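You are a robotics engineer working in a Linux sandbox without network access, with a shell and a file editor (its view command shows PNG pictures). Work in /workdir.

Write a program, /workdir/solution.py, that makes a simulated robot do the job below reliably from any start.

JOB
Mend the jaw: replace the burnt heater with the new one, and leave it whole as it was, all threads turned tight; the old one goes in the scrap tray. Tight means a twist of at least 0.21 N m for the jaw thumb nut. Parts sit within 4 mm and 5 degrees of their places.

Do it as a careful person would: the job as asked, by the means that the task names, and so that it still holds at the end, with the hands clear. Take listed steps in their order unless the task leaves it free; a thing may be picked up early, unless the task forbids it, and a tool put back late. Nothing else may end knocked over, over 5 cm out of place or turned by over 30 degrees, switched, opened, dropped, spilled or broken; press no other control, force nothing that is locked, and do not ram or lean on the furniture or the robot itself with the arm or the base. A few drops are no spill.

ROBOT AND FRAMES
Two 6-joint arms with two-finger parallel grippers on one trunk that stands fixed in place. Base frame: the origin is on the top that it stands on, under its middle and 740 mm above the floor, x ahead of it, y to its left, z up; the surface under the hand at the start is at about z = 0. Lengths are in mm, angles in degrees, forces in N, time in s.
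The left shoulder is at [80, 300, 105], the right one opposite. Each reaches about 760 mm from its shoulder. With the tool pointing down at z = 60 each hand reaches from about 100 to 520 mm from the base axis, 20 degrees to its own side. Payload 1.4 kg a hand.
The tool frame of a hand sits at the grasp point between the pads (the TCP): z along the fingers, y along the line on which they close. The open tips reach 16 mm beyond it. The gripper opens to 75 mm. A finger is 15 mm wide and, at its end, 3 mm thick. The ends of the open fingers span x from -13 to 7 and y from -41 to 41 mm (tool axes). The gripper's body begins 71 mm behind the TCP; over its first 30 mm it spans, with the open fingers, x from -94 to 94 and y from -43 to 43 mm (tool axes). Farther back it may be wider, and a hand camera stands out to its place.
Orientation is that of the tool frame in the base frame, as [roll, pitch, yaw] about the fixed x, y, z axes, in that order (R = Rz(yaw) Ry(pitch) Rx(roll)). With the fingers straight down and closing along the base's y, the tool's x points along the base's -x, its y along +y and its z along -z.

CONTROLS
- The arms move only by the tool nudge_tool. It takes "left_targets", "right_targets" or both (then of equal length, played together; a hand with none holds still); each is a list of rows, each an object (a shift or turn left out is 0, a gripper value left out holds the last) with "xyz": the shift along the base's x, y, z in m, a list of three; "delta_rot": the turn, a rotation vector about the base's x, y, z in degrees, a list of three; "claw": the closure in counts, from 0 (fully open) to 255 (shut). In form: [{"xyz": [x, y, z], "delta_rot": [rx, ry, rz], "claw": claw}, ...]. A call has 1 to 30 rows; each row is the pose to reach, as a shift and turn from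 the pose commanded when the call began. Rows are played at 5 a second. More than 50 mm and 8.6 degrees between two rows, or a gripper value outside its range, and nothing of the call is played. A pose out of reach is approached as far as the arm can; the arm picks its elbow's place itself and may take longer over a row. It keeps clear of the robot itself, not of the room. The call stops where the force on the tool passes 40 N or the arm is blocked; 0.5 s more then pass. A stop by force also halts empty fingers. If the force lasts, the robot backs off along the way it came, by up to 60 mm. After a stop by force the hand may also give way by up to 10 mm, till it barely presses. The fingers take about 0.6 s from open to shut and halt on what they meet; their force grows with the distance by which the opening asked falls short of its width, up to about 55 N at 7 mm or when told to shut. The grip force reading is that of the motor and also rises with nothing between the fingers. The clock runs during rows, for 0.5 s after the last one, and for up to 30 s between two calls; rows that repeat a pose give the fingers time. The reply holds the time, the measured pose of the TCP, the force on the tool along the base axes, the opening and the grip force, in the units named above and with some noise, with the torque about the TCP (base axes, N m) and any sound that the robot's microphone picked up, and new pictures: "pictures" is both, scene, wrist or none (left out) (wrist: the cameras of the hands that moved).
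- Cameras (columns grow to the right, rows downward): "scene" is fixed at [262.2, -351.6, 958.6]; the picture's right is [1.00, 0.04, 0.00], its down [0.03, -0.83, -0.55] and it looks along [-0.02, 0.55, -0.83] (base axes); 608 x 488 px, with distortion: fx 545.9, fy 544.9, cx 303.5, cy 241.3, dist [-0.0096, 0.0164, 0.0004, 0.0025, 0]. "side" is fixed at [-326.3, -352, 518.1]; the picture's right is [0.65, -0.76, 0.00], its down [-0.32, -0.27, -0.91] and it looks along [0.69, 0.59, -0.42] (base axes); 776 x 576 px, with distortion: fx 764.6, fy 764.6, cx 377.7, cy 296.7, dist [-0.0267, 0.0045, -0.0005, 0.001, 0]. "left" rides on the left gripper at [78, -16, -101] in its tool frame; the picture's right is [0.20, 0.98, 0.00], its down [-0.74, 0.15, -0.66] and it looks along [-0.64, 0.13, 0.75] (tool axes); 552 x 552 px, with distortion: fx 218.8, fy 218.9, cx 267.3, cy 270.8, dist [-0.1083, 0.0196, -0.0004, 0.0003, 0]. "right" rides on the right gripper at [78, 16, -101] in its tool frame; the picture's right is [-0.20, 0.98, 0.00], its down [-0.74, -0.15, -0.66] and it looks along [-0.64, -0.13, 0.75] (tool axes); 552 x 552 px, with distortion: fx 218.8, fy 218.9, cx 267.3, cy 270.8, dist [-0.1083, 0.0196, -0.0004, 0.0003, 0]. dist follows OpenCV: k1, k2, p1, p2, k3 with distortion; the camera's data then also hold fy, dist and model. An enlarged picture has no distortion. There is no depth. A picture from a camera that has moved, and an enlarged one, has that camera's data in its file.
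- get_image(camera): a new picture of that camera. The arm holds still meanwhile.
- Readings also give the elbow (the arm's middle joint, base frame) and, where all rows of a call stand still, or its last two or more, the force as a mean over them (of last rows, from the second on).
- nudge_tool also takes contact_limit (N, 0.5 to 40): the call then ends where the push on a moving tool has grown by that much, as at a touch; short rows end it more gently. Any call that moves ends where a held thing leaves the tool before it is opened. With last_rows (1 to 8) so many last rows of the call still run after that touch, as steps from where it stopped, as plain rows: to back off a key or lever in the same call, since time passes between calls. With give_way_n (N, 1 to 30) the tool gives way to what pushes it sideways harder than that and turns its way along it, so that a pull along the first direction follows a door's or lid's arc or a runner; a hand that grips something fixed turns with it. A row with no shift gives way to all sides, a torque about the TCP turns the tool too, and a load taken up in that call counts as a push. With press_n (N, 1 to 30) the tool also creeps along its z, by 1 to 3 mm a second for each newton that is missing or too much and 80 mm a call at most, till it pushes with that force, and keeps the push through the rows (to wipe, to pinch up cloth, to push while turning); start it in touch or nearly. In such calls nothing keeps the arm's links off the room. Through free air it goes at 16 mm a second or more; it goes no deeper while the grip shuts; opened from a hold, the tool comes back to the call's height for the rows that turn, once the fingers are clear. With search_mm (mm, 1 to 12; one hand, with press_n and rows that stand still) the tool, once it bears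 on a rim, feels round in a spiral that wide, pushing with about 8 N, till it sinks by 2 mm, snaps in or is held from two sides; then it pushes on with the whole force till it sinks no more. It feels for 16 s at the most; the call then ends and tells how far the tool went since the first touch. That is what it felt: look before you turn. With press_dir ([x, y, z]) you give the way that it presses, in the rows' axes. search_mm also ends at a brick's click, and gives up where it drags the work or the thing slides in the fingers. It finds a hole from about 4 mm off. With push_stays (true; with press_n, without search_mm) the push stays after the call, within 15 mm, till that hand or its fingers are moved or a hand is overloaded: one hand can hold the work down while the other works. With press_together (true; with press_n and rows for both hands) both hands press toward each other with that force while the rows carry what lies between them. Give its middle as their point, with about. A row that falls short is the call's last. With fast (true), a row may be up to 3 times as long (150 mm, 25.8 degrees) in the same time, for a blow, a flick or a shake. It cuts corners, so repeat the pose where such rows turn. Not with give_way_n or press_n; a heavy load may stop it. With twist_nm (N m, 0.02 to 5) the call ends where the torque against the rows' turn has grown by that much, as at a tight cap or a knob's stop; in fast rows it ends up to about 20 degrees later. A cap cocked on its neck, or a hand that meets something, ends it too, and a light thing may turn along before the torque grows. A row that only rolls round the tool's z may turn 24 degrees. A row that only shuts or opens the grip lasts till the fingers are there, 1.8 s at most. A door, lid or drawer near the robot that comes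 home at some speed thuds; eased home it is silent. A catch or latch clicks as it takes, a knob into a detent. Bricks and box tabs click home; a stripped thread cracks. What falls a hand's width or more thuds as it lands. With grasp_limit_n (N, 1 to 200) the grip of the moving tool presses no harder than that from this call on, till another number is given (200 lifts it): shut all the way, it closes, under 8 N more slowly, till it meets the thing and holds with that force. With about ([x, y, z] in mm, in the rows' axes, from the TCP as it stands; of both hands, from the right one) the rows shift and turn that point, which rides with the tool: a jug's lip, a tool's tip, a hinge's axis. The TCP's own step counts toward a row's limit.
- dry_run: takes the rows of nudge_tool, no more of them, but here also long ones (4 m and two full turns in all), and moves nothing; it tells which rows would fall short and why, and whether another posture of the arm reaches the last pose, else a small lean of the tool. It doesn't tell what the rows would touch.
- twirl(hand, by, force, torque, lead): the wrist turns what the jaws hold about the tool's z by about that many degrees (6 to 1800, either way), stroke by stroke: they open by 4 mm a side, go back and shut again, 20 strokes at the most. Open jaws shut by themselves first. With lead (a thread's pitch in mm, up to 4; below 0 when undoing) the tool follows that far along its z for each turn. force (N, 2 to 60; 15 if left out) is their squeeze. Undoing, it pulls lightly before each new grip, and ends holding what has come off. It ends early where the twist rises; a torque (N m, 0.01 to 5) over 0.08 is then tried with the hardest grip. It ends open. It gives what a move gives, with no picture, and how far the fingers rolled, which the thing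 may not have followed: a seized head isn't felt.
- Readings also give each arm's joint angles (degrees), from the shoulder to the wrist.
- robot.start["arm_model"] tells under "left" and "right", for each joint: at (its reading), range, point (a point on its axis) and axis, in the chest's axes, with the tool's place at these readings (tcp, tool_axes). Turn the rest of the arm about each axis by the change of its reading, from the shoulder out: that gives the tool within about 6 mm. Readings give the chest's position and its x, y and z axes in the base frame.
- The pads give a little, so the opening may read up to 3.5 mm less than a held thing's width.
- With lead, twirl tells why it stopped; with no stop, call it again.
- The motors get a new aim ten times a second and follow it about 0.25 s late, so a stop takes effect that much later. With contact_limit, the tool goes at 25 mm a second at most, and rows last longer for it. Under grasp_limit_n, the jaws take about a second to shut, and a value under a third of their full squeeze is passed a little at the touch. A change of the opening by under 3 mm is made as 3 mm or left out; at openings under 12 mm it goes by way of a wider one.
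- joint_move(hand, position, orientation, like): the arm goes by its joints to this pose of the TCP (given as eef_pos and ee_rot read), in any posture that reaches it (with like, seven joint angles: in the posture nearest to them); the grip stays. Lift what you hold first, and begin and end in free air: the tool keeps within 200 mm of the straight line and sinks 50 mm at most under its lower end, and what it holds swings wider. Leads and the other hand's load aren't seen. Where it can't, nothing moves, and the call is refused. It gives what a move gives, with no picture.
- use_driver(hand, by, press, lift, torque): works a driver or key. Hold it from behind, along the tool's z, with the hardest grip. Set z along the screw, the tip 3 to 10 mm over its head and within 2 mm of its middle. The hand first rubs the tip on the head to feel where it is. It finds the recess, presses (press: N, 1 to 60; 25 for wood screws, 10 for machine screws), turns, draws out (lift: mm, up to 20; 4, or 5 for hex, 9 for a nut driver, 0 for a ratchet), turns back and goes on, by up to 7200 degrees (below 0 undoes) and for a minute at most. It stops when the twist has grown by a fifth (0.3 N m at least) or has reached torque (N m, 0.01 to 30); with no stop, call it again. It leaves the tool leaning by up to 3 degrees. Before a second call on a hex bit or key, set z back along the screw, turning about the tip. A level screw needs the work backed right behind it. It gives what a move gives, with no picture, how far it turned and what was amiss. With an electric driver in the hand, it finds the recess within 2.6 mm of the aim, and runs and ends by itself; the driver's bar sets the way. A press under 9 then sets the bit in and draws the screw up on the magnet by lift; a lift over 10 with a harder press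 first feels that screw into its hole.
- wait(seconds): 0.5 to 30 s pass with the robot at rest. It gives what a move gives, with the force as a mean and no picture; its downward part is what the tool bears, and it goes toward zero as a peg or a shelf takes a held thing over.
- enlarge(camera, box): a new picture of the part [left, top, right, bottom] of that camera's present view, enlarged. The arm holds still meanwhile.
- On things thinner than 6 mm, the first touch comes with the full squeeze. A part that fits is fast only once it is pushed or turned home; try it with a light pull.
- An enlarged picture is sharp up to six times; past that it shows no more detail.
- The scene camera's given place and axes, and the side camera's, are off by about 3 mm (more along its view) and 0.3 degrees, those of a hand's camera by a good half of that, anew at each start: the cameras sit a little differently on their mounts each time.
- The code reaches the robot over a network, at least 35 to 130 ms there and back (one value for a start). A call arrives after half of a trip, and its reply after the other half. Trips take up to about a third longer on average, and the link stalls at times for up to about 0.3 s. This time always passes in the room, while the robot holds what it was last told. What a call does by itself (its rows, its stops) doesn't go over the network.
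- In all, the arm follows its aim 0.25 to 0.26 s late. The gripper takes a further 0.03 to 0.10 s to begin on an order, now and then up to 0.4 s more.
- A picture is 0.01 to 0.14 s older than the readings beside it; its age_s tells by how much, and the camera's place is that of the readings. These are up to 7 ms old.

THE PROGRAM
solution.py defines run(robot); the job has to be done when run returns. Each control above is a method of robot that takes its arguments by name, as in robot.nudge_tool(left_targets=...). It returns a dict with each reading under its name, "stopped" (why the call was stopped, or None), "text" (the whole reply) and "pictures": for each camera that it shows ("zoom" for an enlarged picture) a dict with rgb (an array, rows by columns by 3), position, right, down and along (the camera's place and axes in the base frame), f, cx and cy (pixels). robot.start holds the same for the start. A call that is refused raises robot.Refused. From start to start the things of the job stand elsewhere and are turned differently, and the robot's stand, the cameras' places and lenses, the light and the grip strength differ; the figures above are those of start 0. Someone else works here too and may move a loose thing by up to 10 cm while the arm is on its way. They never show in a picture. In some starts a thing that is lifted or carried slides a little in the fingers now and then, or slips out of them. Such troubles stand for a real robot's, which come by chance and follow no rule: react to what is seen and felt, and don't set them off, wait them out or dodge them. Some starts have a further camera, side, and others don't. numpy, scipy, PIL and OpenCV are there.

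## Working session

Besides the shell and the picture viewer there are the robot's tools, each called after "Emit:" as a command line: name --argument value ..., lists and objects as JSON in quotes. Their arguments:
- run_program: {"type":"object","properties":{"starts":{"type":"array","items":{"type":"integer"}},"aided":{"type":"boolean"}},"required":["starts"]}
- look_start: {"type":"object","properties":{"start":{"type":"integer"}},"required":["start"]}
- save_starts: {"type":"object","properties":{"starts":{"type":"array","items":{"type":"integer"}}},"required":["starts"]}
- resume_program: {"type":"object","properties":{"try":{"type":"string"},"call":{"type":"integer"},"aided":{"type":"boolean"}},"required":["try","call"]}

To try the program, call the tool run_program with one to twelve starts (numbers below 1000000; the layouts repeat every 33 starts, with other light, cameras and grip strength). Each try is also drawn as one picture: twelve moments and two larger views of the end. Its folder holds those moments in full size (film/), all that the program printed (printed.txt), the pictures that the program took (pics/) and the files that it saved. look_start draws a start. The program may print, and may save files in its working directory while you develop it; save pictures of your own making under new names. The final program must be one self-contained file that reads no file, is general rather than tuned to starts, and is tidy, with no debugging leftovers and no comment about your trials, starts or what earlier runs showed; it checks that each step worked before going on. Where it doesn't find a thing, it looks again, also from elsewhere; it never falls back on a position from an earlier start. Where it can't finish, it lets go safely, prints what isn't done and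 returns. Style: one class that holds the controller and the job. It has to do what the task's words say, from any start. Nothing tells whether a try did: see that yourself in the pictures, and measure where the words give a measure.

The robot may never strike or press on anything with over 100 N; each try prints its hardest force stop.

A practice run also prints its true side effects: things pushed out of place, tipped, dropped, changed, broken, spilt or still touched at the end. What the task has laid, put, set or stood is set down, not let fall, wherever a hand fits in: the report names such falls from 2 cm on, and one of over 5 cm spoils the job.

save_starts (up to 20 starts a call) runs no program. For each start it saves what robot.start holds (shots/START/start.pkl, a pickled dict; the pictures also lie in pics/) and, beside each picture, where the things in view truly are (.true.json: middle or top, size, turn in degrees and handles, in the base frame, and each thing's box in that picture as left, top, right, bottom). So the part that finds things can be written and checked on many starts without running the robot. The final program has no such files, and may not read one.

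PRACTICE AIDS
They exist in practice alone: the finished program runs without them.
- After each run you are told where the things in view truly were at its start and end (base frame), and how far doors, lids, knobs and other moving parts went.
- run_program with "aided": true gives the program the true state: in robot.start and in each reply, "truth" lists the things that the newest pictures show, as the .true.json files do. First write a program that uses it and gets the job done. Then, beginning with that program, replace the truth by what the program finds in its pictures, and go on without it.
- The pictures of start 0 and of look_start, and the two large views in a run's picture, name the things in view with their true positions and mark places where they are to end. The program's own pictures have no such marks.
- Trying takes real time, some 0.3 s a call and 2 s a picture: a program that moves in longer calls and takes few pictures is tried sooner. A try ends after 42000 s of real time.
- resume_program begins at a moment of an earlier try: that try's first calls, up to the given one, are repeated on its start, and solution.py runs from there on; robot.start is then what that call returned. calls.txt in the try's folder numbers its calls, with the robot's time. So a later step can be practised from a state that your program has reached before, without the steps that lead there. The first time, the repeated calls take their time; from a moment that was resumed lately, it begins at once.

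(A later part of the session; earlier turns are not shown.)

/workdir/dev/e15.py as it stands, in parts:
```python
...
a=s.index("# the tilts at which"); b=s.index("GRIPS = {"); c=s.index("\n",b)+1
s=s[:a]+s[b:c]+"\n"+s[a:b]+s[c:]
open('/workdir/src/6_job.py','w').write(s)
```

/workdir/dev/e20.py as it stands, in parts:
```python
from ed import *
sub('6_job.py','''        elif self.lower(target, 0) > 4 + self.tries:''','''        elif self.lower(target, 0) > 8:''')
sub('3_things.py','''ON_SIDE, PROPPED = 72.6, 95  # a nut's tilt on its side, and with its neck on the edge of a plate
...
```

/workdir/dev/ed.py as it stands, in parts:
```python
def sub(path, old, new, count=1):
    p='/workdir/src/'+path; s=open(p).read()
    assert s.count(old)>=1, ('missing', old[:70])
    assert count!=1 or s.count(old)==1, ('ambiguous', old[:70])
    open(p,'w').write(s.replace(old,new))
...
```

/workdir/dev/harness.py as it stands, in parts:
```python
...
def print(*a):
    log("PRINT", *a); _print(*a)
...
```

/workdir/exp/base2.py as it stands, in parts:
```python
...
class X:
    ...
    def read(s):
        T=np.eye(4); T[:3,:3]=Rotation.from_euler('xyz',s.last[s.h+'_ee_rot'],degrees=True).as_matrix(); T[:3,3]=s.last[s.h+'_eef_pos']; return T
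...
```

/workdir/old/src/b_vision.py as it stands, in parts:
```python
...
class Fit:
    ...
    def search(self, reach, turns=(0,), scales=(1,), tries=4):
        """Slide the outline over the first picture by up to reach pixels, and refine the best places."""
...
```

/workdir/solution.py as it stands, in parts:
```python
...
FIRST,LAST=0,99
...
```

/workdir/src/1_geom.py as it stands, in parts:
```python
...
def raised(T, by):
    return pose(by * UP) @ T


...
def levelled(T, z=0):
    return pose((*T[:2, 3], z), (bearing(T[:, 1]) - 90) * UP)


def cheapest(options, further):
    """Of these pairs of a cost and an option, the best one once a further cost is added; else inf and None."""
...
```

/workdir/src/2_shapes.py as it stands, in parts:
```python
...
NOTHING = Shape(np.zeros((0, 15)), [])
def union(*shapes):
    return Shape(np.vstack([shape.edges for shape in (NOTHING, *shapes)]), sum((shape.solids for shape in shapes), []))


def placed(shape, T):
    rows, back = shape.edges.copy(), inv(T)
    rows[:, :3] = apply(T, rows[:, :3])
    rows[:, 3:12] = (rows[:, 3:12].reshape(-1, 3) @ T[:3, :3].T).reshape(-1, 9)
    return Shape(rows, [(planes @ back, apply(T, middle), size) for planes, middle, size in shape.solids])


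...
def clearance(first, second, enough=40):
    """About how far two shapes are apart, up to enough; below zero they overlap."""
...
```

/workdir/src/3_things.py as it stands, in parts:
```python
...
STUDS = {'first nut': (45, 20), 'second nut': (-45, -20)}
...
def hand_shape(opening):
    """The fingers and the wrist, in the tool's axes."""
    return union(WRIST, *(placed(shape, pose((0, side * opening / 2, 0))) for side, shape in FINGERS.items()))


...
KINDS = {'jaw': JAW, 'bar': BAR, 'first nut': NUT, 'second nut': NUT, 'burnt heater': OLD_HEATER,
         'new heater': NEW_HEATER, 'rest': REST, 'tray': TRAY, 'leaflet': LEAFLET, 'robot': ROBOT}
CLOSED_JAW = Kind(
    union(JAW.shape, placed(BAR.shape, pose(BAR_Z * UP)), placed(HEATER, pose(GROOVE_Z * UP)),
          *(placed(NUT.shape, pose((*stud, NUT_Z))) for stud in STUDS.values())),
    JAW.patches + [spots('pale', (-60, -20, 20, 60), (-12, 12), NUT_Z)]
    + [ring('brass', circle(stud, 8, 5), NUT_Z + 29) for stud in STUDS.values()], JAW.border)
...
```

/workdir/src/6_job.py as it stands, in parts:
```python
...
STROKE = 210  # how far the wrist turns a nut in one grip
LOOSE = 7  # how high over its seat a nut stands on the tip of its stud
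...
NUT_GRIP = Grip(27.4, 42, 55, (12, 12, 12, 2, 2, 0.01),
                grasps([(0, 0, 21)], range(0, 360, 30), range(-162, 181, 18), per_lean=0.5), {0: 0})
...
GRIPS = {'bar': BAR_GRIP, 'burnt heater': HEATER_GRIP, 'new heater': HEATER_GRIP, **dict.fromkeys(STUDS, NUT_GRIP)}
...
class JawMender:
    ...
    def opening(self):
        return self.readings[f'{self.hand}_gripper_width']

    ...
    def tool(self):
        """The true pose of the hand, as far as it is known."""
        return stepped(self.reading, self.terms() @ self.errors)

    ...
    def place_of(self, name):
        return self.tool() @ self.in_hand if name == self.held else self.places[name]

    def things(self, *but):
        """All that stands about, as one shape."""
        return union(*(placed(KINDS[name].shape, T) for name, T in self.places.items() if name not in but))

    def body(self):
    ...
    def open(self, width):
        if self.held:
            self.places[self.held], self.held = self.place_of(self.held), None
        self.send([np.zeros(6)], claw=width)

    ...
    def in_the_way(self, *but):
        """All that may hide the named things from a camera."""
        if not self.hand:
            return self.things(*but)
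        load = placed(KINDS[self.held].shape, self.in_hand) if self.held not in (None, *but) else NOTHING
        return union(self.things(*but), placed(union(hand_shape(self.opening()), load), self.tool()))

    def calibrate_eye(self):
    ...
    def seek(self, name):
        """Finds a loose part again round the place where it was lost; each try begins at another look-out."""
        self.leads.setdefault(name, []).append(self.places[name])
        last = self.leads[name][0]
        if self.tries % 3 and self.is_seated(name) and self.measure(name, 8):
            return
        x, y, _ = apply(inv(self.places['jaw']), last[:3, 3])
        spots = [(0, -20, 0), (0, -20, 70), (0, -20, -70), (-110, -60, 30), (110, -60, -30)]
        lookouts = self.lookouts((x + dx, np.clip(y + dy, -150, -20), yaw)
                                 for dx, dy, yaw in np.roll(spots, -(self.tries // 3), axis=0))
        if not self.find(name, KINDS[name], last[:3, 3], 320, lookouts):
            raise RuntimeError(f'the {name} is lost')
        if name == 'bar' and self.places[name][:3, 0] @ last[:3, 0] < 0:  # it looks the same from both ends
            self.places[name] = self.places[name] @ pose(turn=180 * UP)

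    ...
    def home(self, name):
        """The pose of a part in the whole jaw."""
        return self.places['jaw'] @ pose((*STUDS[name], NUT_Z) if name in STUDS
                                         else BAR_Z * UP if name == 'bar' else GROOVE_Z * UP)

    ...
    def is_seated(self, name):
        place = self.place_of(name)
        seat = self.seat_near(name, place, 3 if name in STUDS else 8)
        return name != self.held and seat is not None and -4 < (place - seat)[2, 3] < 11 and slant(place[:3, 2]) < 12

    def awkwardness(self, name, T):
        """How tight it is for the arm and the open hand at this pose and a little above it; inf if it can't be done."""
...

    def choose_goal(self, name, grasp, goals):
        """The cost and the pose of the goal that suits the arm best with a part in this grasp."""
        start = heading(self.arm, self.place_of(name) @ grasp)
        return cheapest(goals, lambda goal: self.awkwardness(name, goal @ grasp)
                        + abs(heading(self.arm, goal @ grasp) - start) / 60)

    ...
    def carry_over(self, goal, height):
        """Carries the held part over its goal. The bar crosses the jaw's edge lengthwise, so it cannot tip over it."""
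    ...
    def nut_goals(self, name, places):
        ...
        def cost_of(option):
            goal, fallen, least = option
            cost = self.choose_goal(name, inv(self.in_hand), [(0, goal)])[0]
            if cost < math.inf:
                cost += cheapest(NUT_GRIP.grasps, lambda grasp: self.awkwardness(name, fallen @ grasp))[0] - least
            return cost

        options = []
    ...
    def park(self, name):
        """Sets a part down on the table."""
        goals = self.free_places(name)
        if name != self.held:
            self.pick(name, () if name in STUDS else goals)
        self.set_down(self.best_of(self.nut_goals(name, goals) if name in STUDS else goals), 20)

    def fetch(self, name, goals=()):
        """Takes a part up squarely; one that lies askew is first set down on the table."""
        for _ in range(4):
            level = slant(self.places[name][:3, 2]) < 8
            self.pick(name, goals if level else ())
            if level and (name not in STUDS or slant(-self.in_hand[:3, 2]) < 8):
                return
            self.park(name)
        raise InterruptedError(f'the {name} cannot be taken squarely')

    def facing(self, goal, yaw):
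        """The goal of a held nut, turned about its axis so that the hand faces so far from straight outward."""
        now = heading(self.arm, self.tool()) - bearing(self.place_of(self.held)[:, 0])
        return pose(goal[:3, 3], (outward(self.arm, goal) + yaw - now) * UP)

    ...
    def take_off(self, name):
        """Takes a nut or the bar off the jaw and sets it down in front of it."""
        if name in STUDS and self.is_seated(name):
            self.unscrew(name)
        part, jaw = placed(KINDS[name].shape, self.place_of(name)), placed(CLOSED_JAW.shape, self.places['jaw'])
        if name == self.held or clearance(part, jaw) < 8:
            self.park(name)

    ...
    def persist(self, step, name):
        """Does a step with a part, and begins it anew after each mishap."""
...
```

```bash
cd /workdir && cat > dev/t_roll.py <<'E'
import glob,re,numpy as np
for f in sorted(glob.glob('runs/03[0-3]_start*/trace.txt')+glob.glob('runs/02[6-9]_start*/trace.txt')):
    L=open(f).read().split('\n')
    for i,l in enumerate(L):
        m=re.match(r'PRINT the (\w+ nut) slipped',l)
        if not m: continue
        prev=[x for x in L[max(0,i-3):i] if 'rows' in x]
        inj=any('INJECT' in x for x in L[max(0,i-5):i])
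        J=re.search(r'J\[([^\]]*)\]',prev[-1]).group(1).split() if prev else '?'
        nxt=next((x for x in L[i:] if x.startswith(' < found')),'')
        k=next((k for k in range(i,len(L)) if L[k].startswith(' < found')),None)
        after=next((x for x in L[i+1:] if x.startswith('PRINT') or x.startswith('==')),'')
        print(f[5:16].strip('/'),'inj' if inj else 'NAT',m.group(1)[:3],np.array(J,float).round().astype(int),nxt[9:50],'|',after[6:40])
E
python3 dev/t_roll.py | tr -s ' '
```

```text
026_start34 NAT fir [ 75 -54 97] J[135. 7. 14.] yaw 138 slant 180 | the first nut is not where it was 
027_start27 NAT sec [-87 -89 49] J[-143. -78. 14.] yaw -15 slant 180 | ersist take_off bar
027_start30 NAT sec [-68 -55 95] J[-66. -79. 12.] yaw -88 slant 72 | ersist take_off bar
027_start36 NAT sec [-59 -40 110] J[ -51. -116. 14.] yaw -133 slant 180 | ersist take_off bar
027_start36 NAT fir [ 47 21 120] J[-173. 64. 14.] yaw -34 slant 180 | the first nut lies where the hand 
028_start0 inj fir [ 80 -67 73] J[ 77. -63. 15.] yaw 135 slant 0 | ersist take_off second nut
028_start0 inj sec [-86 -83 49] J[-85. -81. 13.] yaw -125 slant 72 | ersist take_off bar
028_start0 inj fir [ 69 -43 107] J[ 69. -58. 16.] yaw -163 slant 1 | first nut: twist 0.47 N m
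028_start0 inj sec [-94 -94 40] J[-120. -117. 14.] yaw -24 slant 180 | the second nut is not where it was
028_start0 NAT sec [-123 -143 52] J[-113. -143. 13.] yaw -27 slant 72 | the second nut slipped from the fi
028_start0 NAT sec [-160 -144 46] J[-171. -151. 16.] yaw 134 slant 0 | second nut: twist 0.49 N m
028_start27 NAT fir [ 97 -51 88] J[45. 20. 87.] yaw 114 slant 0 | ersist take_off second nut
028_start27 inj sec [-70 -59 89] J[-108. -88. 14.] yaw -113 slant 180 | ersist take_off bar
028_start27 inj fir [ 83 -35 104] J[ 31. -79. 14.] yaw -132 slant 180 | the first nut is not where it was 
028_start27 inj sec [-110 -97 32] J[-106. -90. 14.] yaw -16 slant 180 | the second nut is not where it was
028_start3 inj fir [ 85 -39 102] J[118. -16. 12.] yaw 15 slant 72 | ersist take_off second nut
028_start3 inj sec [-57 -40 111] J[ -75. -187. 12.] yaw -71 slant 73 | ersist take_off bar
028_start3 inj fir [ 79 -114 48] J[ 89. -124. 15.] yaw 46 slant 0 | first nut: twist 0.07 N m
028_start3 inj sec [ -64 -185 40] J[ -85. -182. 12.] yaw -93 slant 72 | the second nut lies where the hand
028_start33 inj sec [-45 -23 116] J[ 3. 14. 64.] yaw -71 slant 11 | ersist take_off bar
028_start33 inj fir [ 49 13 121] J[52. 2. 80.] yaw -103 slant 1 | first nut: twist 0.42 N m
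028_start33 inj sec [-70 -59 75] J[-73. -65. 16.] yaw 146 slant 0 | second nut: twist 0.03 N m
028_start36 inj fir [ 70 -45 106] J[ 73. -214. 14.] yaw -106 slant 180 | ersist take_off second nut
028_start36 inj sec [-73 -65 66] J[-119. -95. 14.] yaw -126 slant 180 | ersist take_off bar
028_start36 inj fir [ 142 -200 36] J[ 140. -224. 12.] yaw -136 slant 179 | the first nut is not where it was 
028_start39 inj fir [ 67 -47 101] J[ 81. -108. 14.] yaw -45 slant 180 | ersist take_off second nut
028_start39 inj sec [-79 -75 49] J[-77. -70. 16.] yaw -134 slant 0 | ersist take_off bar
028_start39 inj fir [ 180 -170 35] J[ 182. -171. 15.] yaw -49 slant 180 | the arm was stopped on its way
028_start39 inj sec [-52 -30 116] J[ 4. -137. 13.] yaw -25 slant 179 | row 1 steps farther than a row can
028_start6 inj fir [ 69 -40 103] J[-29. -82. 12.] yaw 40 slant 73 | ersist take_off second nut
028_start6 inj sec [-75 -84 51] J[-80. -88. 13.] yaw -128 slant 72 | ersist take_off bar
028_start7 inj fir [108 -74 51] J[-127. -92. 14.] yaw -137 slant 180 | FAILED step 1 the first nut is los
028_start7 inj sec [-74 -66 67] J[-127. -92. 14.] yaw -137 slant 180 | ersist take_off bar
028_start7 inj sec [-180 -190 44] | the arm was stopped on its way
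031_start21 inj fir [ 54 -2 112] J[ -34. -185. 12.] yaw 149 slant 72 | ersist take_off second nut
031_start21 inj sec [-69 -62 77] J[-116. -61. 14.] yaw 7 slant 180 | the second nut is not where it was
031_start21 inj fir [ 62 -187 40] J[ 55. -185. 13.] yaw 141 slant 72 | first nut: twist 0.04 N m
031_start21 inj sec [-45 -21 119] J[-118. -139. 12.] yaw -136 slant 72 | second nut: twist 0.03 N m
031_start27 NAT fir [66 2 93] J[45. 20. 88.] yaw 169 slant 1 | ersist take_off second nut
031_start27 inj sec [-72 -61 80] J[-217. -132. 14.] yaw -106 slant 180 | ersist take_off bar
031_start27 inj fir [ 64 -47 104] J[ 74. -45. 16.] yaw 94 slant 0 | first nut: twist 0.06 N m
031_start27 inj sec [-149 -155 43] J[-127. -135. 14.] yaw -136 slant 180 | the second nut is not where it was
031_start3 inj fir [ 87 -39 104] J[ 68. -22. 62.] yaw 1 slant 74 | the first nut is not where it was
031_start3 inj sec [-57 -39 109] J[-24. -78. 14.] yaw -17 slant 180 | ersist take_off bar
031_start3 inj sec [-10 -91 32] J[-10. -82. 14.] yaw -15 slant 180 | the second nut is not where it was
031_start36 inj fir [ 88 -43 101] J[ 15. -59. 12.] yaw -154 slant 73 | ersist take_off second nut
031_start36 inj sec [-74 -67 59] J[ 87. -107. 35.] yaw -146 slant 74 | ersist take_off bar
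031_start36 inj fir [ 123 -147 41] J[ 153. -101. 14.] yaw 100 slant 73 | first nut: twist 0.05 N m
031_start36 inj sec [ 45 -100 33] J[ 22. -87. 14.] yaw -108 slant 180 | the second nut slipped from the fi
031_start36 NAT sec [ 54 -116 34] J[ 37. -105. 14.] yaw -9 slant 180 | the second nut is not where it was
031_start39 inj fir [ 68 -46 102] J[ 63. -89. 14.] yaw 4 slant 180 | ersist take_off second nut
031_start39 inj sec [-80 -78 52] J[-116. -124. 15.] yaw -23 slant 180 | ersist take_off bar
031_start39 inj fir [ -52 -162 35] J[ -53. -163. 15.] yaw 14 slant 180 | the first nut is not where it was
031_start39 NAT fir [-165 -109 44] J[-181. -103. 15.] yaw 136 slant 0 | the first nut slipped from the fin
031_start39 NAT fir [-59 -37 112] J[ -99. -239. 16.] yaw -23 slant 179 | the hand met something
031_start39 inj sec [-120 -183 43] J[-101. -240. 15.] yaw -51 slant 180 | the hand met something
031_start7 inj fir [112 -78 49] J[ 51. -104. 14.] yaw -132 slant 180 | ersist take_off second nut
031_start7 inj sec [-73 -65 66] J[-142. -66. 14.] yaw -82 slant 180 | ersist take_off bar
031_start7 inj fir [ 90 -165 43] J[ 73. -151. 14.] yaw -118 slant 180 | the first nut is not where it was 
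031_start7 inj sec [-115 -70 31] J[-123. -61. 14.] yaw -107 slant 180 | the second nut is not where it was
032_start41 NAT sec [-83 -78 51] J[-77. -66. 16.] yaw 152 slant 0 | ersist take_off bar
032_start41 NAT sec [-68 -51 93] J[-20. -89. 13.] yaw -39 slant 180 | the second nut is not where it was
032_start43 NAT fir [ 99 -59 66] J[ 73. -114. 14.] yaw -137 slant 180 | the first nut is not where it was 
032_start43 NAT fir [ 235 -186 49] J[259. -70. 15.] yaw -21 slant 95 | the fingers met something above th
032_start50 NAT fir [ 80 -79 63] J[131. -47. 14.] yaw -32 slant 179 | the first nut is not where it was 
032_start51 NAT fir [ 80 -78 61] J[ 64. -134. 13.] yaw -145 slant 72 | the first nut slipped from the fin
032_start51 NAT fir [ 59 -135 37] J[ 31. -153. 14.] yaw -134 slant 180 | the fingers met something above th
033_start39 inj fir [ 48 5 117] J[45. 20. 87.] yaw 134 slant 0 | step 3 took 111 tries 1
033_start39 inj sec [-48 -24 120] J[-69. -60. 12.] yaw -90 slant 70 | step 4 took 136 tries 1
033_start39 inj fir [ 75 -67 62] J[ 84. -73. 13.] yaw -42 slant 71 | step 5 took 153 tries 1
033_start39 inj sec [-87 -89 51] J[-97. -77. 13.] yaw 171 slant 73 | the second nut slipped from the fi
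033_start39 NAT sec [ -87 -166 37] J[ -86. -169. 12.] yaw -91 slant 71 | step 6 took 218 tries 2
033_start39 inj fir [ 82 -67 71] J[ 71. -142. 12.] yaw -94 slant 71 | step 7 took 196 tries 1
033_start39 inj sec [-53 -35 114] J[-207. -167. 14.] yaw 49 slant 178 | the second nut is not where it was
033_start39 inj sec [ -78 -113 44] J[-101. -129. 11.] yaw -148 slant 75 | step 10 took 112 tries 1
033_start41 inj fir [ 79 -61 88] J[ 99. -63. 12.] yaw -22 slant 71 | the first nut slipped from the fin
033_start41 NAT fir [106 -84 45] J[171. -63. 14.] yaw -16 slant 179 | the first nut is not where it was 
033_start42 inj fir [ 54 -10 108] J[52. -6. 83.] yaw -126 slant 73 | step 3 took 196 tries 1
033_start42 inj sec [-89 -89 51] J[ -28. -103. 14.] yaw -11 slant 179 | the second nut is not where it was
033_start42 inj fir [ 51 5 119] J[55. -7. 80.] yaw 45 slant 1 | step 5 took 96 tries 1
033_start42 inj sec [-88 -87 50] J[-82. -80. 16.] yaw 99 slant 0 | step 6 took 98 tries 1
033_start42 inj fir [ 70 -54 94] J[ 94. -137. 15.] yaw -4 slant 92 | step 7 took 191 tries 1
033_start42 inj sec [-83 -83 51] J[-39. -82. 13.] yaw -46 slant 73 | step 8 took 137 tries 1
033_start42 inj fir [ 86 -101 51] J[ 94. -87. 13.] yaw 9 slant 73 | step 9 took 171 tries 1
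033_start42 inj sec [-52 -30 116] J[-53. -95. 12.] yaw -88 slant 71 | step 10 took 123 tries 1
033_start43 inj fir [104 -63 58] J[ 58. -89. 14.] yaw -136 slant 180 | the first nut is not where it was 
033_start43 inj sec [-52 -31 117] J[ -62. -138. 13.] yaw 98 slant 73 | step 4 took 149 tries 1
033_start43 inj fir [ 56 -3 111] J[168. -87. 14.] yaw 95 slant 73 | step 5 took 186 tries 1
033_start43 inj sec [-50 -28 122] J[ -48. -196. 14.] yaw -9 slant 178 | the second nut is not where it was
033_start43 NAT sec [ 123 -146 45] J[ 154. -157. 12.] yaw -163 slant 71 | step 6 took 352 tries 3
033_start43 inj fir [ 68 -14 105] J[ 21. -32. 20.] yaw 101 slant 77 | the first nut lies where the hand 
033_start45 inj fir [112 -76 47] J[116. -85. 15.] yaw 47 slant 1 | step 3 took 87 tries 1
033_start45 inj sec [-57 -39 113] J[ -32. -158. 14.] yaw -133 slant 179 | the second nut is not where it was
033_start45 inj fir [ 89 -112 46] J[ 89. -115. 16.] yaw 44 slant 1 | step 5 took 85 tries 1
033_start45 inj sec [-55 -33 116] J[-68. -55. 14.] yaw 96 slant 93 | the second nut is not where it was
033_start45 inj fir [118 -85 50] J[110. -74. 15.] yaw 45 slant 1 | step 7 took 111 tries 1
033_start45 inj sec [-54 -34 114] J[ -59. -233. 14.] yaw -105 slant 179 | the second nut is not where it was
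033_start45 NAT sec [-123 -132 43] J[-115. -123. 15.] yaw 172 slant 92 | step 8 took 291 tries 3
033_start45 inj fir [108 -72 45] J[ 120. -100. 12.] yaw -60 slant 70 | step 9 took 133 tries 1
033_start45 inj sec [-70 -60 85] J[-85. -69. 13.] yaw -150 slant 71 | step 10 took 120 tries 1
033_start46 inj fir [ 46 20 121] J[50. -6. 79.] yaw -86 slant 76 | step 3 took 138 tries 1
033_start46 inj sec [-78 -68 45] J[-74. -64. 11.] yaw 98 slant 72 | the second nut is not where it was
033_start46 inj fir [ 83 -58 90] J[ 77. -235. 14.] yaw 76 slant 179 | the first nut lies where the hand 
033_start47 inj fir [ 85 -77 59] J[ 43. -79. 11.] yaw -161 slant 71 | step 3 took 157 tries 1
033_start47 inj sec [-61 -46 106] J[ -45. -217. 14.] yaw -137 slant 179 | the second nut is not where it was
033_start47 inj fir [ 87 -82 53] J[ 35. -111. 13.] yaw -137 slant 180 | the first nut is not where it was 
033_start47 inj sec [-60 -60 86] J[ 54. -80. 12.] yaw 41 slant 73 | the second nut lies where the hand
033_start51 inj fir [ 45 20 120] J[ 10. -120. 12.] yaw -134 slant 179 | the first nut is not where it was 
033_start51 inj sec [-64 -55 94] J[-136. -46. 14.] yaw -100 slant 179 | the second nut slipped from the fi
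033_start51 NAT sec [ 11 -142 37] J[ 35. -148. 14.] yaw -131 slant 179 | the second nut is not where it was
033_start51 NAT sec [ 77 -181 42] J[ 78. -163. 13.] yaw 155 slant 91 | step 4 took 368 tries 4
033_start51 inj fir [ 65 -37 106] J[ 7. -83. 12.] yaw 114 slant 72 | the first nut is not where it was
```

```bash
cd /workdir && cat dev/ed.py | head -30; for s in 47 51; do awk '/^== (5|6) /{print} /INJECT/{print} /slipped/{print prev; print} {prev=$0}' runs/033_start$s/trace.txt | tail -4 | cut -c1-150; done; ls runs/033_start47 | grep ckpt; tail -3 runs/033_start51/calls.txt | cut -c1-150
```

```text
def sub(path, old, new, count=1):
    p='/workdir/src/'+path; s=open(p).read()
    assert s.count(old)>=1, ('missing', old[:70])
    assert count!=1 or s.count(old)==1, ('ambiguous', old[:70])
    open(p,'w').write(s.replace(old,new))
def cut(path, start, end, new):
    p='/workdir/src/'+path; s=open(p).read(); a=s.index(start); b=s.index(end,a+1) if end else len(s)
    open(p,'w').write(s[:a]+new+s[b:])
== 6 there_and_back second nut
INJECT second nut 19 of 32
    30 rows [112.33  48.11  76.29  -1.87  -3.07  33.92]   -> #734 t1127.5 J[-59.88 -60.07  86.27] z[-0.67  0.25] yaw -185.8 F[0.9, 0.7, 0.2] Tz -0.04 
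PRINT the second nut slipped from the fingers
== 5 there_and_back first nut
INJECT first nut 18 of 33
    30 rows [ 56.32 121.26  76.18  -0.56  -0.43  29.98]   -> #627 t972.3 J[ 64.76 -37.3  105.74] z[-0.23  0.47] yaw -194.5 F[-1.0, -1.1, -1.0] Tz 0.02
PRINT the first nut slipped from the fingers
ckpt_2.pkl
ckpt_3.pkl
ckpt_4.pkl
ckpt_5.pkl
ckpt_6.pkl
2001 5422.4 s enlarge
2002 5424.1 s wait
2003 5424.1 s enlarge
```

```bash
cd /workdir && cp -r src old/src_033 && cat > dev/e21.py <<'E'
from ed import *
sub('6_job.py','''        spots = [(0, -20, 0), (0, -20, 70), (0, -20, -70), (-110, -60, 30), (110, -60, -30)]
''','''        spots = [(0, -20, 0), (0, -20, 70), (0, -20, -70), (-110, -60, 30), (110, -60, -30), (110, -110, -100),
                 (-110, -110, 100)]
''')
sub('6_job.py','''last[:3, 3], 320, lookouts):''','''last[:3, 3], 320 if self.tries < 3 else 520, lookouts):''')
sub('6_job.py','''"""Finds a loose part again round the place where it was lost; each try begins at another look-out."""''',
'''"""Finds a loose part again round the place where it was lost; later tries look farther, and from elsewhere."""''')
sub('6_job.py','''    def choose_goal(self, name, grasp, goals):''','''    def cost_of_taking(self, name, T):
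        return cheapest(GRIPS[name].grasps, lambda grasp: self.awkwardness(name, T @ grasp))[0]

    def choose_goal(self, name, grasp, goals):''')
sub('6_job.py','''            if cost < math.inf:
                cost += cheapest(NUT_GRIP.grasps, lambda grasp: self.awkwardness(name, fallen @ grasp))[0] - least
            return cost
''','''            return cost + (self.cost_of_taking(name, fallen) - least if cost < math.inf else 0)
''')
sub('6_job.py','''    def fetch(self, name, goals=()):
        """Takes a part up squarely; one that lies askew is first set down on the table."""
''','''    def make_room(self, name):
        """Where the hand cannot get at a part, moves the others that lie loose beside it."""
        for other in ('bar', *STUDS):
            beside = other != name and clearance(self.shape_of(name), self.shape_of(other)) < 30
            if beside and not self.is_seated(other) and self.cost_of_taking(name, self.places[name]) == math.inf:
                self.persist(self.park, other)

    def fetch(self, name, goals=()):
        """Takes a part up squarely; one that lies askew is first set down on the table."""
        self.make_room(name)
''')
sub('6_job.py','''    def things(self, *but):
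        """All that stands about, as one shape."""
        return union(*(placed(KINDS[name].shape, T) for name, T in self.places.items() if name not in but))
''','''    def shape_of(self, name):
        return placed(KINDS[name].shape, self.place_of(name))

    def things(self, *but):
        """All that stands about, as one shape."""
        return union(*(self.shape_of(name) for name in self.places if name not in but))
''')
sub('6_job.py','''        load = placed(KINDS[self.held].shape, self.in_hand) if self.held not in (None, *but) else NOTHING
        return union(self.things(*but), placed(union(hand_shape(self.opening()), load), self.tool()))
''','''        load = NOTHING if self.held in (None, *but) else self.shape_of(self.held)
        return union(self.things(*but), placed(hand_shape(self.opening()), self.tool()), load)
''')
sub('6_job.py','''        part, jaw = placed(KINDS[name].shape, self.place_of(name)), placed(CLOSED_JAW.shape, self.places['jaw'])
        if name == self.held or clearance(part, jaw) < 8:
''','''        if name == self.held or clearance(self.shape_of(name), placed(CLOSED_JAW.shape, self.places['jaw'])) < 8:
''')
E
cd dev && python3 e21.py && cd .. && cat > dev/s_lost.py <<'E'
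def script(job, checkpoint):
    """Goes on right after a nut has slipped."""
    name = 'first nut' if FIRST % 2 else 'second nut'
    job.held = None; job.places[name] = levelled(job.tool()); job.leads = {}
    first = [True]
    def there_and_back(name):
        if first and first.pop(): raise InterruptedError('slipped')
        job.fetch(name)
        job.carry_over(job.facing(raised(job.home(name), LOOSE), STROKE / 2), 19)
        job.park(name)
    job.persist(there_and_back, name)
    print('all done')
E
./mk lost 033_start47 6
```

```text
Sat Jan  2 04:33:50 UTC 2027
resume runs/033_start47 call 719
```

Emit:
resume_program --try "033_start47" --call 734 --aided true

```text
start 47: the program ran to its end; ended at 1636 s after 225 calls; force stops 0; side effects: none; picture: runs/034_start47/film.png
truly, at the start (base frame, mm): new heater middle [520.0, -323.0, 26.0], turned 45.0 degrees; clamp bar middle [357.0, -138.0, 65.0], turned -45.0 degrees; jaw thumb nut middle [311.0, -120.0, 79.0], turned -45.0 degrees; jaw thumb nut middle [403.0, -156.0, 79.0], turned -45.0 degrees; burnt heater middle [375.0, -156.0, 50.0], turned 56.0 degrees; scrap tray top [159.0, 46.0, 4.0], turned -43.0 degrees; leaflet middle [438.0, 43.0, 133.0], turned -48.0 degrees; scrap tray middle [159.0, 46.0, 18.0], turned -43.0 degrees
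truly, at the end (base frame, mm): new heater middle [520.0, -323.0, 26.0], turned 45.0 degrees; clamp bar middle [357.0, -138.0, 65.0], turned -45.0 degrees; jaw thumb nut middle [230.0, -138.0, 15.0], turned -138.0 degrees; jaw thumb nut middle [385.0, -326.0, 15.0], turned -123.0 degrees; burnt heater middle [375.0, -156.0, 50.0], turned 56.0 degrees; scrap tray top [159.0, 46.0, 4.0], turned -43.0 degrees; scrap tray middle [159.0, 46.0, 18.0], turned -43.0 degrees; leaflet middle [438.0, 43.0, 133.0], turned -48.0 degrees
slipped
the second nut is not where it was
all done
calls 944 pics 102 clock 1636.0 real 715
```

```bash
cd /workdir && grep -E "^==|found|PRINT| > (park|fetch|pick|seek)" runs/034_start47/trace.txt | cut -c1-120 && ./mk lost 033_start51 5
```

```text
PRINT slipped
 > seek second nut
 < found J[ 62. -75.  12.] yaw 42 slant 73
 > fetch second nut
 > park first nut
 > pick first nut
 > pick second nut
PRINT the second nut is not where it was
 > seek second nut
 < found J[ 62. -75.  12.] yaw 42 slant 73
 > fetch second nut
 > pick second nut
 > park second nut
 > pick second nut
 > park second nut
 > pick second nut
 > park second nut
PRINT all done
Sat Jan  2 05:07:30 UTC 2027
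resume runs/033_start51 call 611
```

Emit:
resume_program --try "033_start51" --call 627 --aided true

```text
start 51: the program ran to its end; ended at 2102 s after 459 calls; force stops 0; side effects: none; picture: runs/035_start51/film.png
truly, at the start (base frame, mm): new heater middle [485.0, -288.0, 26.0], turned 45.0 degrees; clamp bar middle [322.0, -103.0, 65.0], turned -45.0 degrees; jaw thumb nut middle [276.0, -85.0, 79.0], turned -45.0 degrees; jaw thumb nut middle [368.0, -120.0, 79.0], turned -45.0 degrees; burnt heater middle [340.0, -121.0, 50.0], turned 56.0 degrees; scrap tray top [124.0, 81.0, 4.0], turned -43.0 degrees; leaflet middle [558.0, 1.0, 133.0], turned -41.0 degrees; scrap tray middle [124.0, 81.0, 18.0], turned -43.0 degrees
truly, at the end (base frame, mm): new heater middle [485.0, -288.0, 26.0], turned 45.0 degrees; clamp bar middle [322.0, -103.0, 65.0], turned -45.0 degrees; jaw thumb nut middle [157.0, -100.0, 15.0], turned 125.0 degrees; jaw thumb nut middle [326.0, -269.0, 15.0], turned 60.0 degrees; burnt heater middle [340.0, -121.0, 50.0], turned 56.0 degrees; scrap tray top [124.0, 81.0, 4.0], turned -43.0 degrees; leaflet middle [558.0, 1.0, 133.0], turned -41.0 degrees; scrap tray middle [124.0, 81.0, 18.0], turned -43.0 degrees
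slipped
the first nut lies where the hand cannot take it
the first nut lies where the hand cannot take it
the first nut slipped from the fingers
all done
calls 1070 pics 261 clock 2101.6 real 1714
```

```bash
cd /workdir && grep -E "^==|found|PRINT| > (park|fetch|seek)" runs/035_start51/trace.txt | cut -c1-120; grep -c "rank" runs/035_start51/trace.txt; grep -B1 "rank" runs/035_start51/trace.txt | grep -v "^--" | paste - - | cut -c1-150 | tr -s ' ' | head -30
```

```text
PRINT slipped
 > seek first nut
 < found J[ 22. -32.  18.] yaw 93 slant 73
 > fetch first nut
PRINT the first nut lies where the hand cannot take it
 > seek first nut
 < found J[ 22. -32.  18.] yaw 93 slant 73
 > fetch first nut
PRINT the first nut lies where the hand cannot take it
 > seek first nut
 < found J[ 279. -327.   15.] yaw 68 slant 91
 > fetch first nut
 > park first nut
PRINT the first nut slipped from the fingers
 > seek first nut
 < found J[ 271. -257.   14.] yaw 95 slant 92
 > fetch first nut
 > park first nut
 > park first nut
 > park first nut
PRINT all done
13
 cand True fit 6 sup 0.79 len 75 like 1.00 shows 0.40 J[ 22. -32. 18.] yaw 93 slant 73	 rank 0.34
 cand True fit 6 sup 0.53 len 95 like 1.00 shows 0.46 J[ 22. -36. 12.] yaw 91 slant 71	 rank 0.10
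 cand True fit 33 sup 0.52 len 142 like 1.00 shows 0.81 J[-17. -56. 12.] yaw -142 slant 76	 rank 0.23
 cand True fit 78 sup 0.60 len 114 like 1.00 shows 0.43 J[58. 26. 78.] yaw 149 slant 92	 rank 0.20
 cand True fit 79 sup 0.79 len 75 like 1.00 shows 0.40 J[ 22. -32. 18.] yaw 93 slant 73	 rank 0.27
 cand True fit 79 sup 0.47 len 95 like 1.00 shows 0.46 J[ 29. -36. 12.] yaw 91 slant 71	 rank -0.04
 cand True fit 80 sup 0.45 len 102 like 1.00 shows 0.63 J[ 53. -37. 18.] yaw 94 slant 70	 rank 0.09
 cand True fit 100 sup 0.49 len 90 like 1.00 shows 0.49 J[ 23. -36. 12.] yaw 90 slant 71	 rank -0.01
 cand True fit 109 sup 0.47 len 165 like 1.00 shows 1.00 J[ 7. -82. 12.] yaw 114 slant 71	 rank 0.24
 cand True fit 194 sup 0.53 len 148 like 0.80 shows 1.00 J[ 278. -325. 14.] yaw 39 slant 91	 rank 0.43
 cand True fit 198 sup 0.55 len 148 like 0.80 shows 1.00 J[ 278. -325. 14.] yaw 42 slant 91	 rank 0.35
 cand True fit 206 sup 0.59 len 145 like 1.00 shows 1.00 J[ 279. -327. 15.] yaw 68 slant 91	 rank 0.50
 cand True fit 210 sup 0.50 len 214 like 1.00 shows 1.00 J[ 271. -257. 14.] yaw 95 slant 92	 rank 0.45
```

```bash
cd /workdir && ./mk final && awk 'length>120{print FILENAME": "FNR": "length}' solution.py; wc -l solution.py; python3 -m pyflakes solution.py 2>&1 | head; python3 - <<'E'
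import re,ast
s=open('/workdir/solution.py').read()
t=ast.parse(s)
names=[n.name for n in ast.walk(t) if isinstance(n,(ast.FunctionDef,ast.ClassDef))]
for n in t.body:
    if isinstance(n,ast.Assign):
        for x in ast.walk(n.targets[0]):
            if isinstance(x,ast.Name): names.append(x.id)
    if isinstance(n,(ast.Import,ast.ImportFrom)):
        names+= [a.asname or a.name for a in n.names]
for n in names:
    if len(re.findall(r'\b'+re.escape(n)+r'\b',s))<2: print('unused',n)
E
grep -n "#" solution.py | grep -v -- "-----" | cut -c1-150
```

```text
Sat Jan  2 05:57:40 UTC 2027
1512 solution.py
python3.13: No module named pyflakes
unused __init__
105:# A row of edges holds a point, the edge's direction, the two faces that meet there, whether they meet in a crease,
106:# how much the edge counts and the length that the point stands for. A solid is convex: its planes and a ball round it.
241:PAD = np.array([0.0, 0.0, 9.0])  # the place between the finger tips that takes hold of a thing, in the tool's axes
292:# A kind of thing has its shape, patches of colour that tell it from others, a border round it where the table
293:# shows, and the ways in which it may lie on the table. One that may lean on others has feet, and tilts to be tried.
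294:# Where less than the share faint of its outline is seen, it is not there.
321:ON_SIDE, ON_RIM = 72.6, 92  # the tilts of a nut that lies with its neck on the table, and off it
351:# the room that is kept clear of behind the leaflet's foot
354:# the feet of the robot's own trunk and arms, and with them its slanting mast
372:# support is the share of the visible outline that lies on edges in the picture, length how much of it shows,
373:# and firm the inverse covariance of the shift and turn in the shape's own axes.
375:CELL = 4  # the mesh, in mm, on which places are tried
461:    if 'table' in shown:  # next to other things, any colour but the thing's own will do for its border
627:# How far off the readings may be: the joints' zeros, their sag, the place and heading of the arm's foot,
628:# the seat of the hand, and last the play that changes from one pose to the next.
636:    limits[2, 0] = max(limits[2, 0], 28)  # the elbow is never stretched out
715:STROKE = 210  # how far the wrist turns a nut in one grip
716:LOOSE = 7  # how high over its seat a nut stands on the tip of its stud
717:TIGHT = 0.3  # the twist in N m that counts as tight, with room for the wrist's own friction
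727:# How a loose part is handled: its width, the opening of the fingers, their squeeze, how far it may shift and turn
728:# between them, the grasps to choose from, and the costs of the yaws at which it is set down in front of the jaw.
740:# the tilts at which a nut may be let go on the table, each with the tilt at which it then comes to rest
756:        self.leads = {}  # for a part that is sought: where it was lost, and then the sightings that led to nothing
899:            if np.linalg.norm(np.diff(shifts, axis=0), axis=1).max() < 1.9:  # more, and a row is not a pure roll
989:            if kind.shape is HEATER:  # it is round, and too thin for its depth to be seen
1071:        if name == 'bar' and self.places[name][:3, 0] @ last[:3, 0] < 0:  # it looks the same from both ends
1108:        whim = self.dice.uniform(0, 2 * self.tries)  # so that what has failed is tried another way
1156:        if KINDS[name].shape is HEATER and not seated:  # its height has to be felt
1239:            least = max(abs(final) - 37, 0) / 2  # the lean that the next grasp is bound to have costs this much
```

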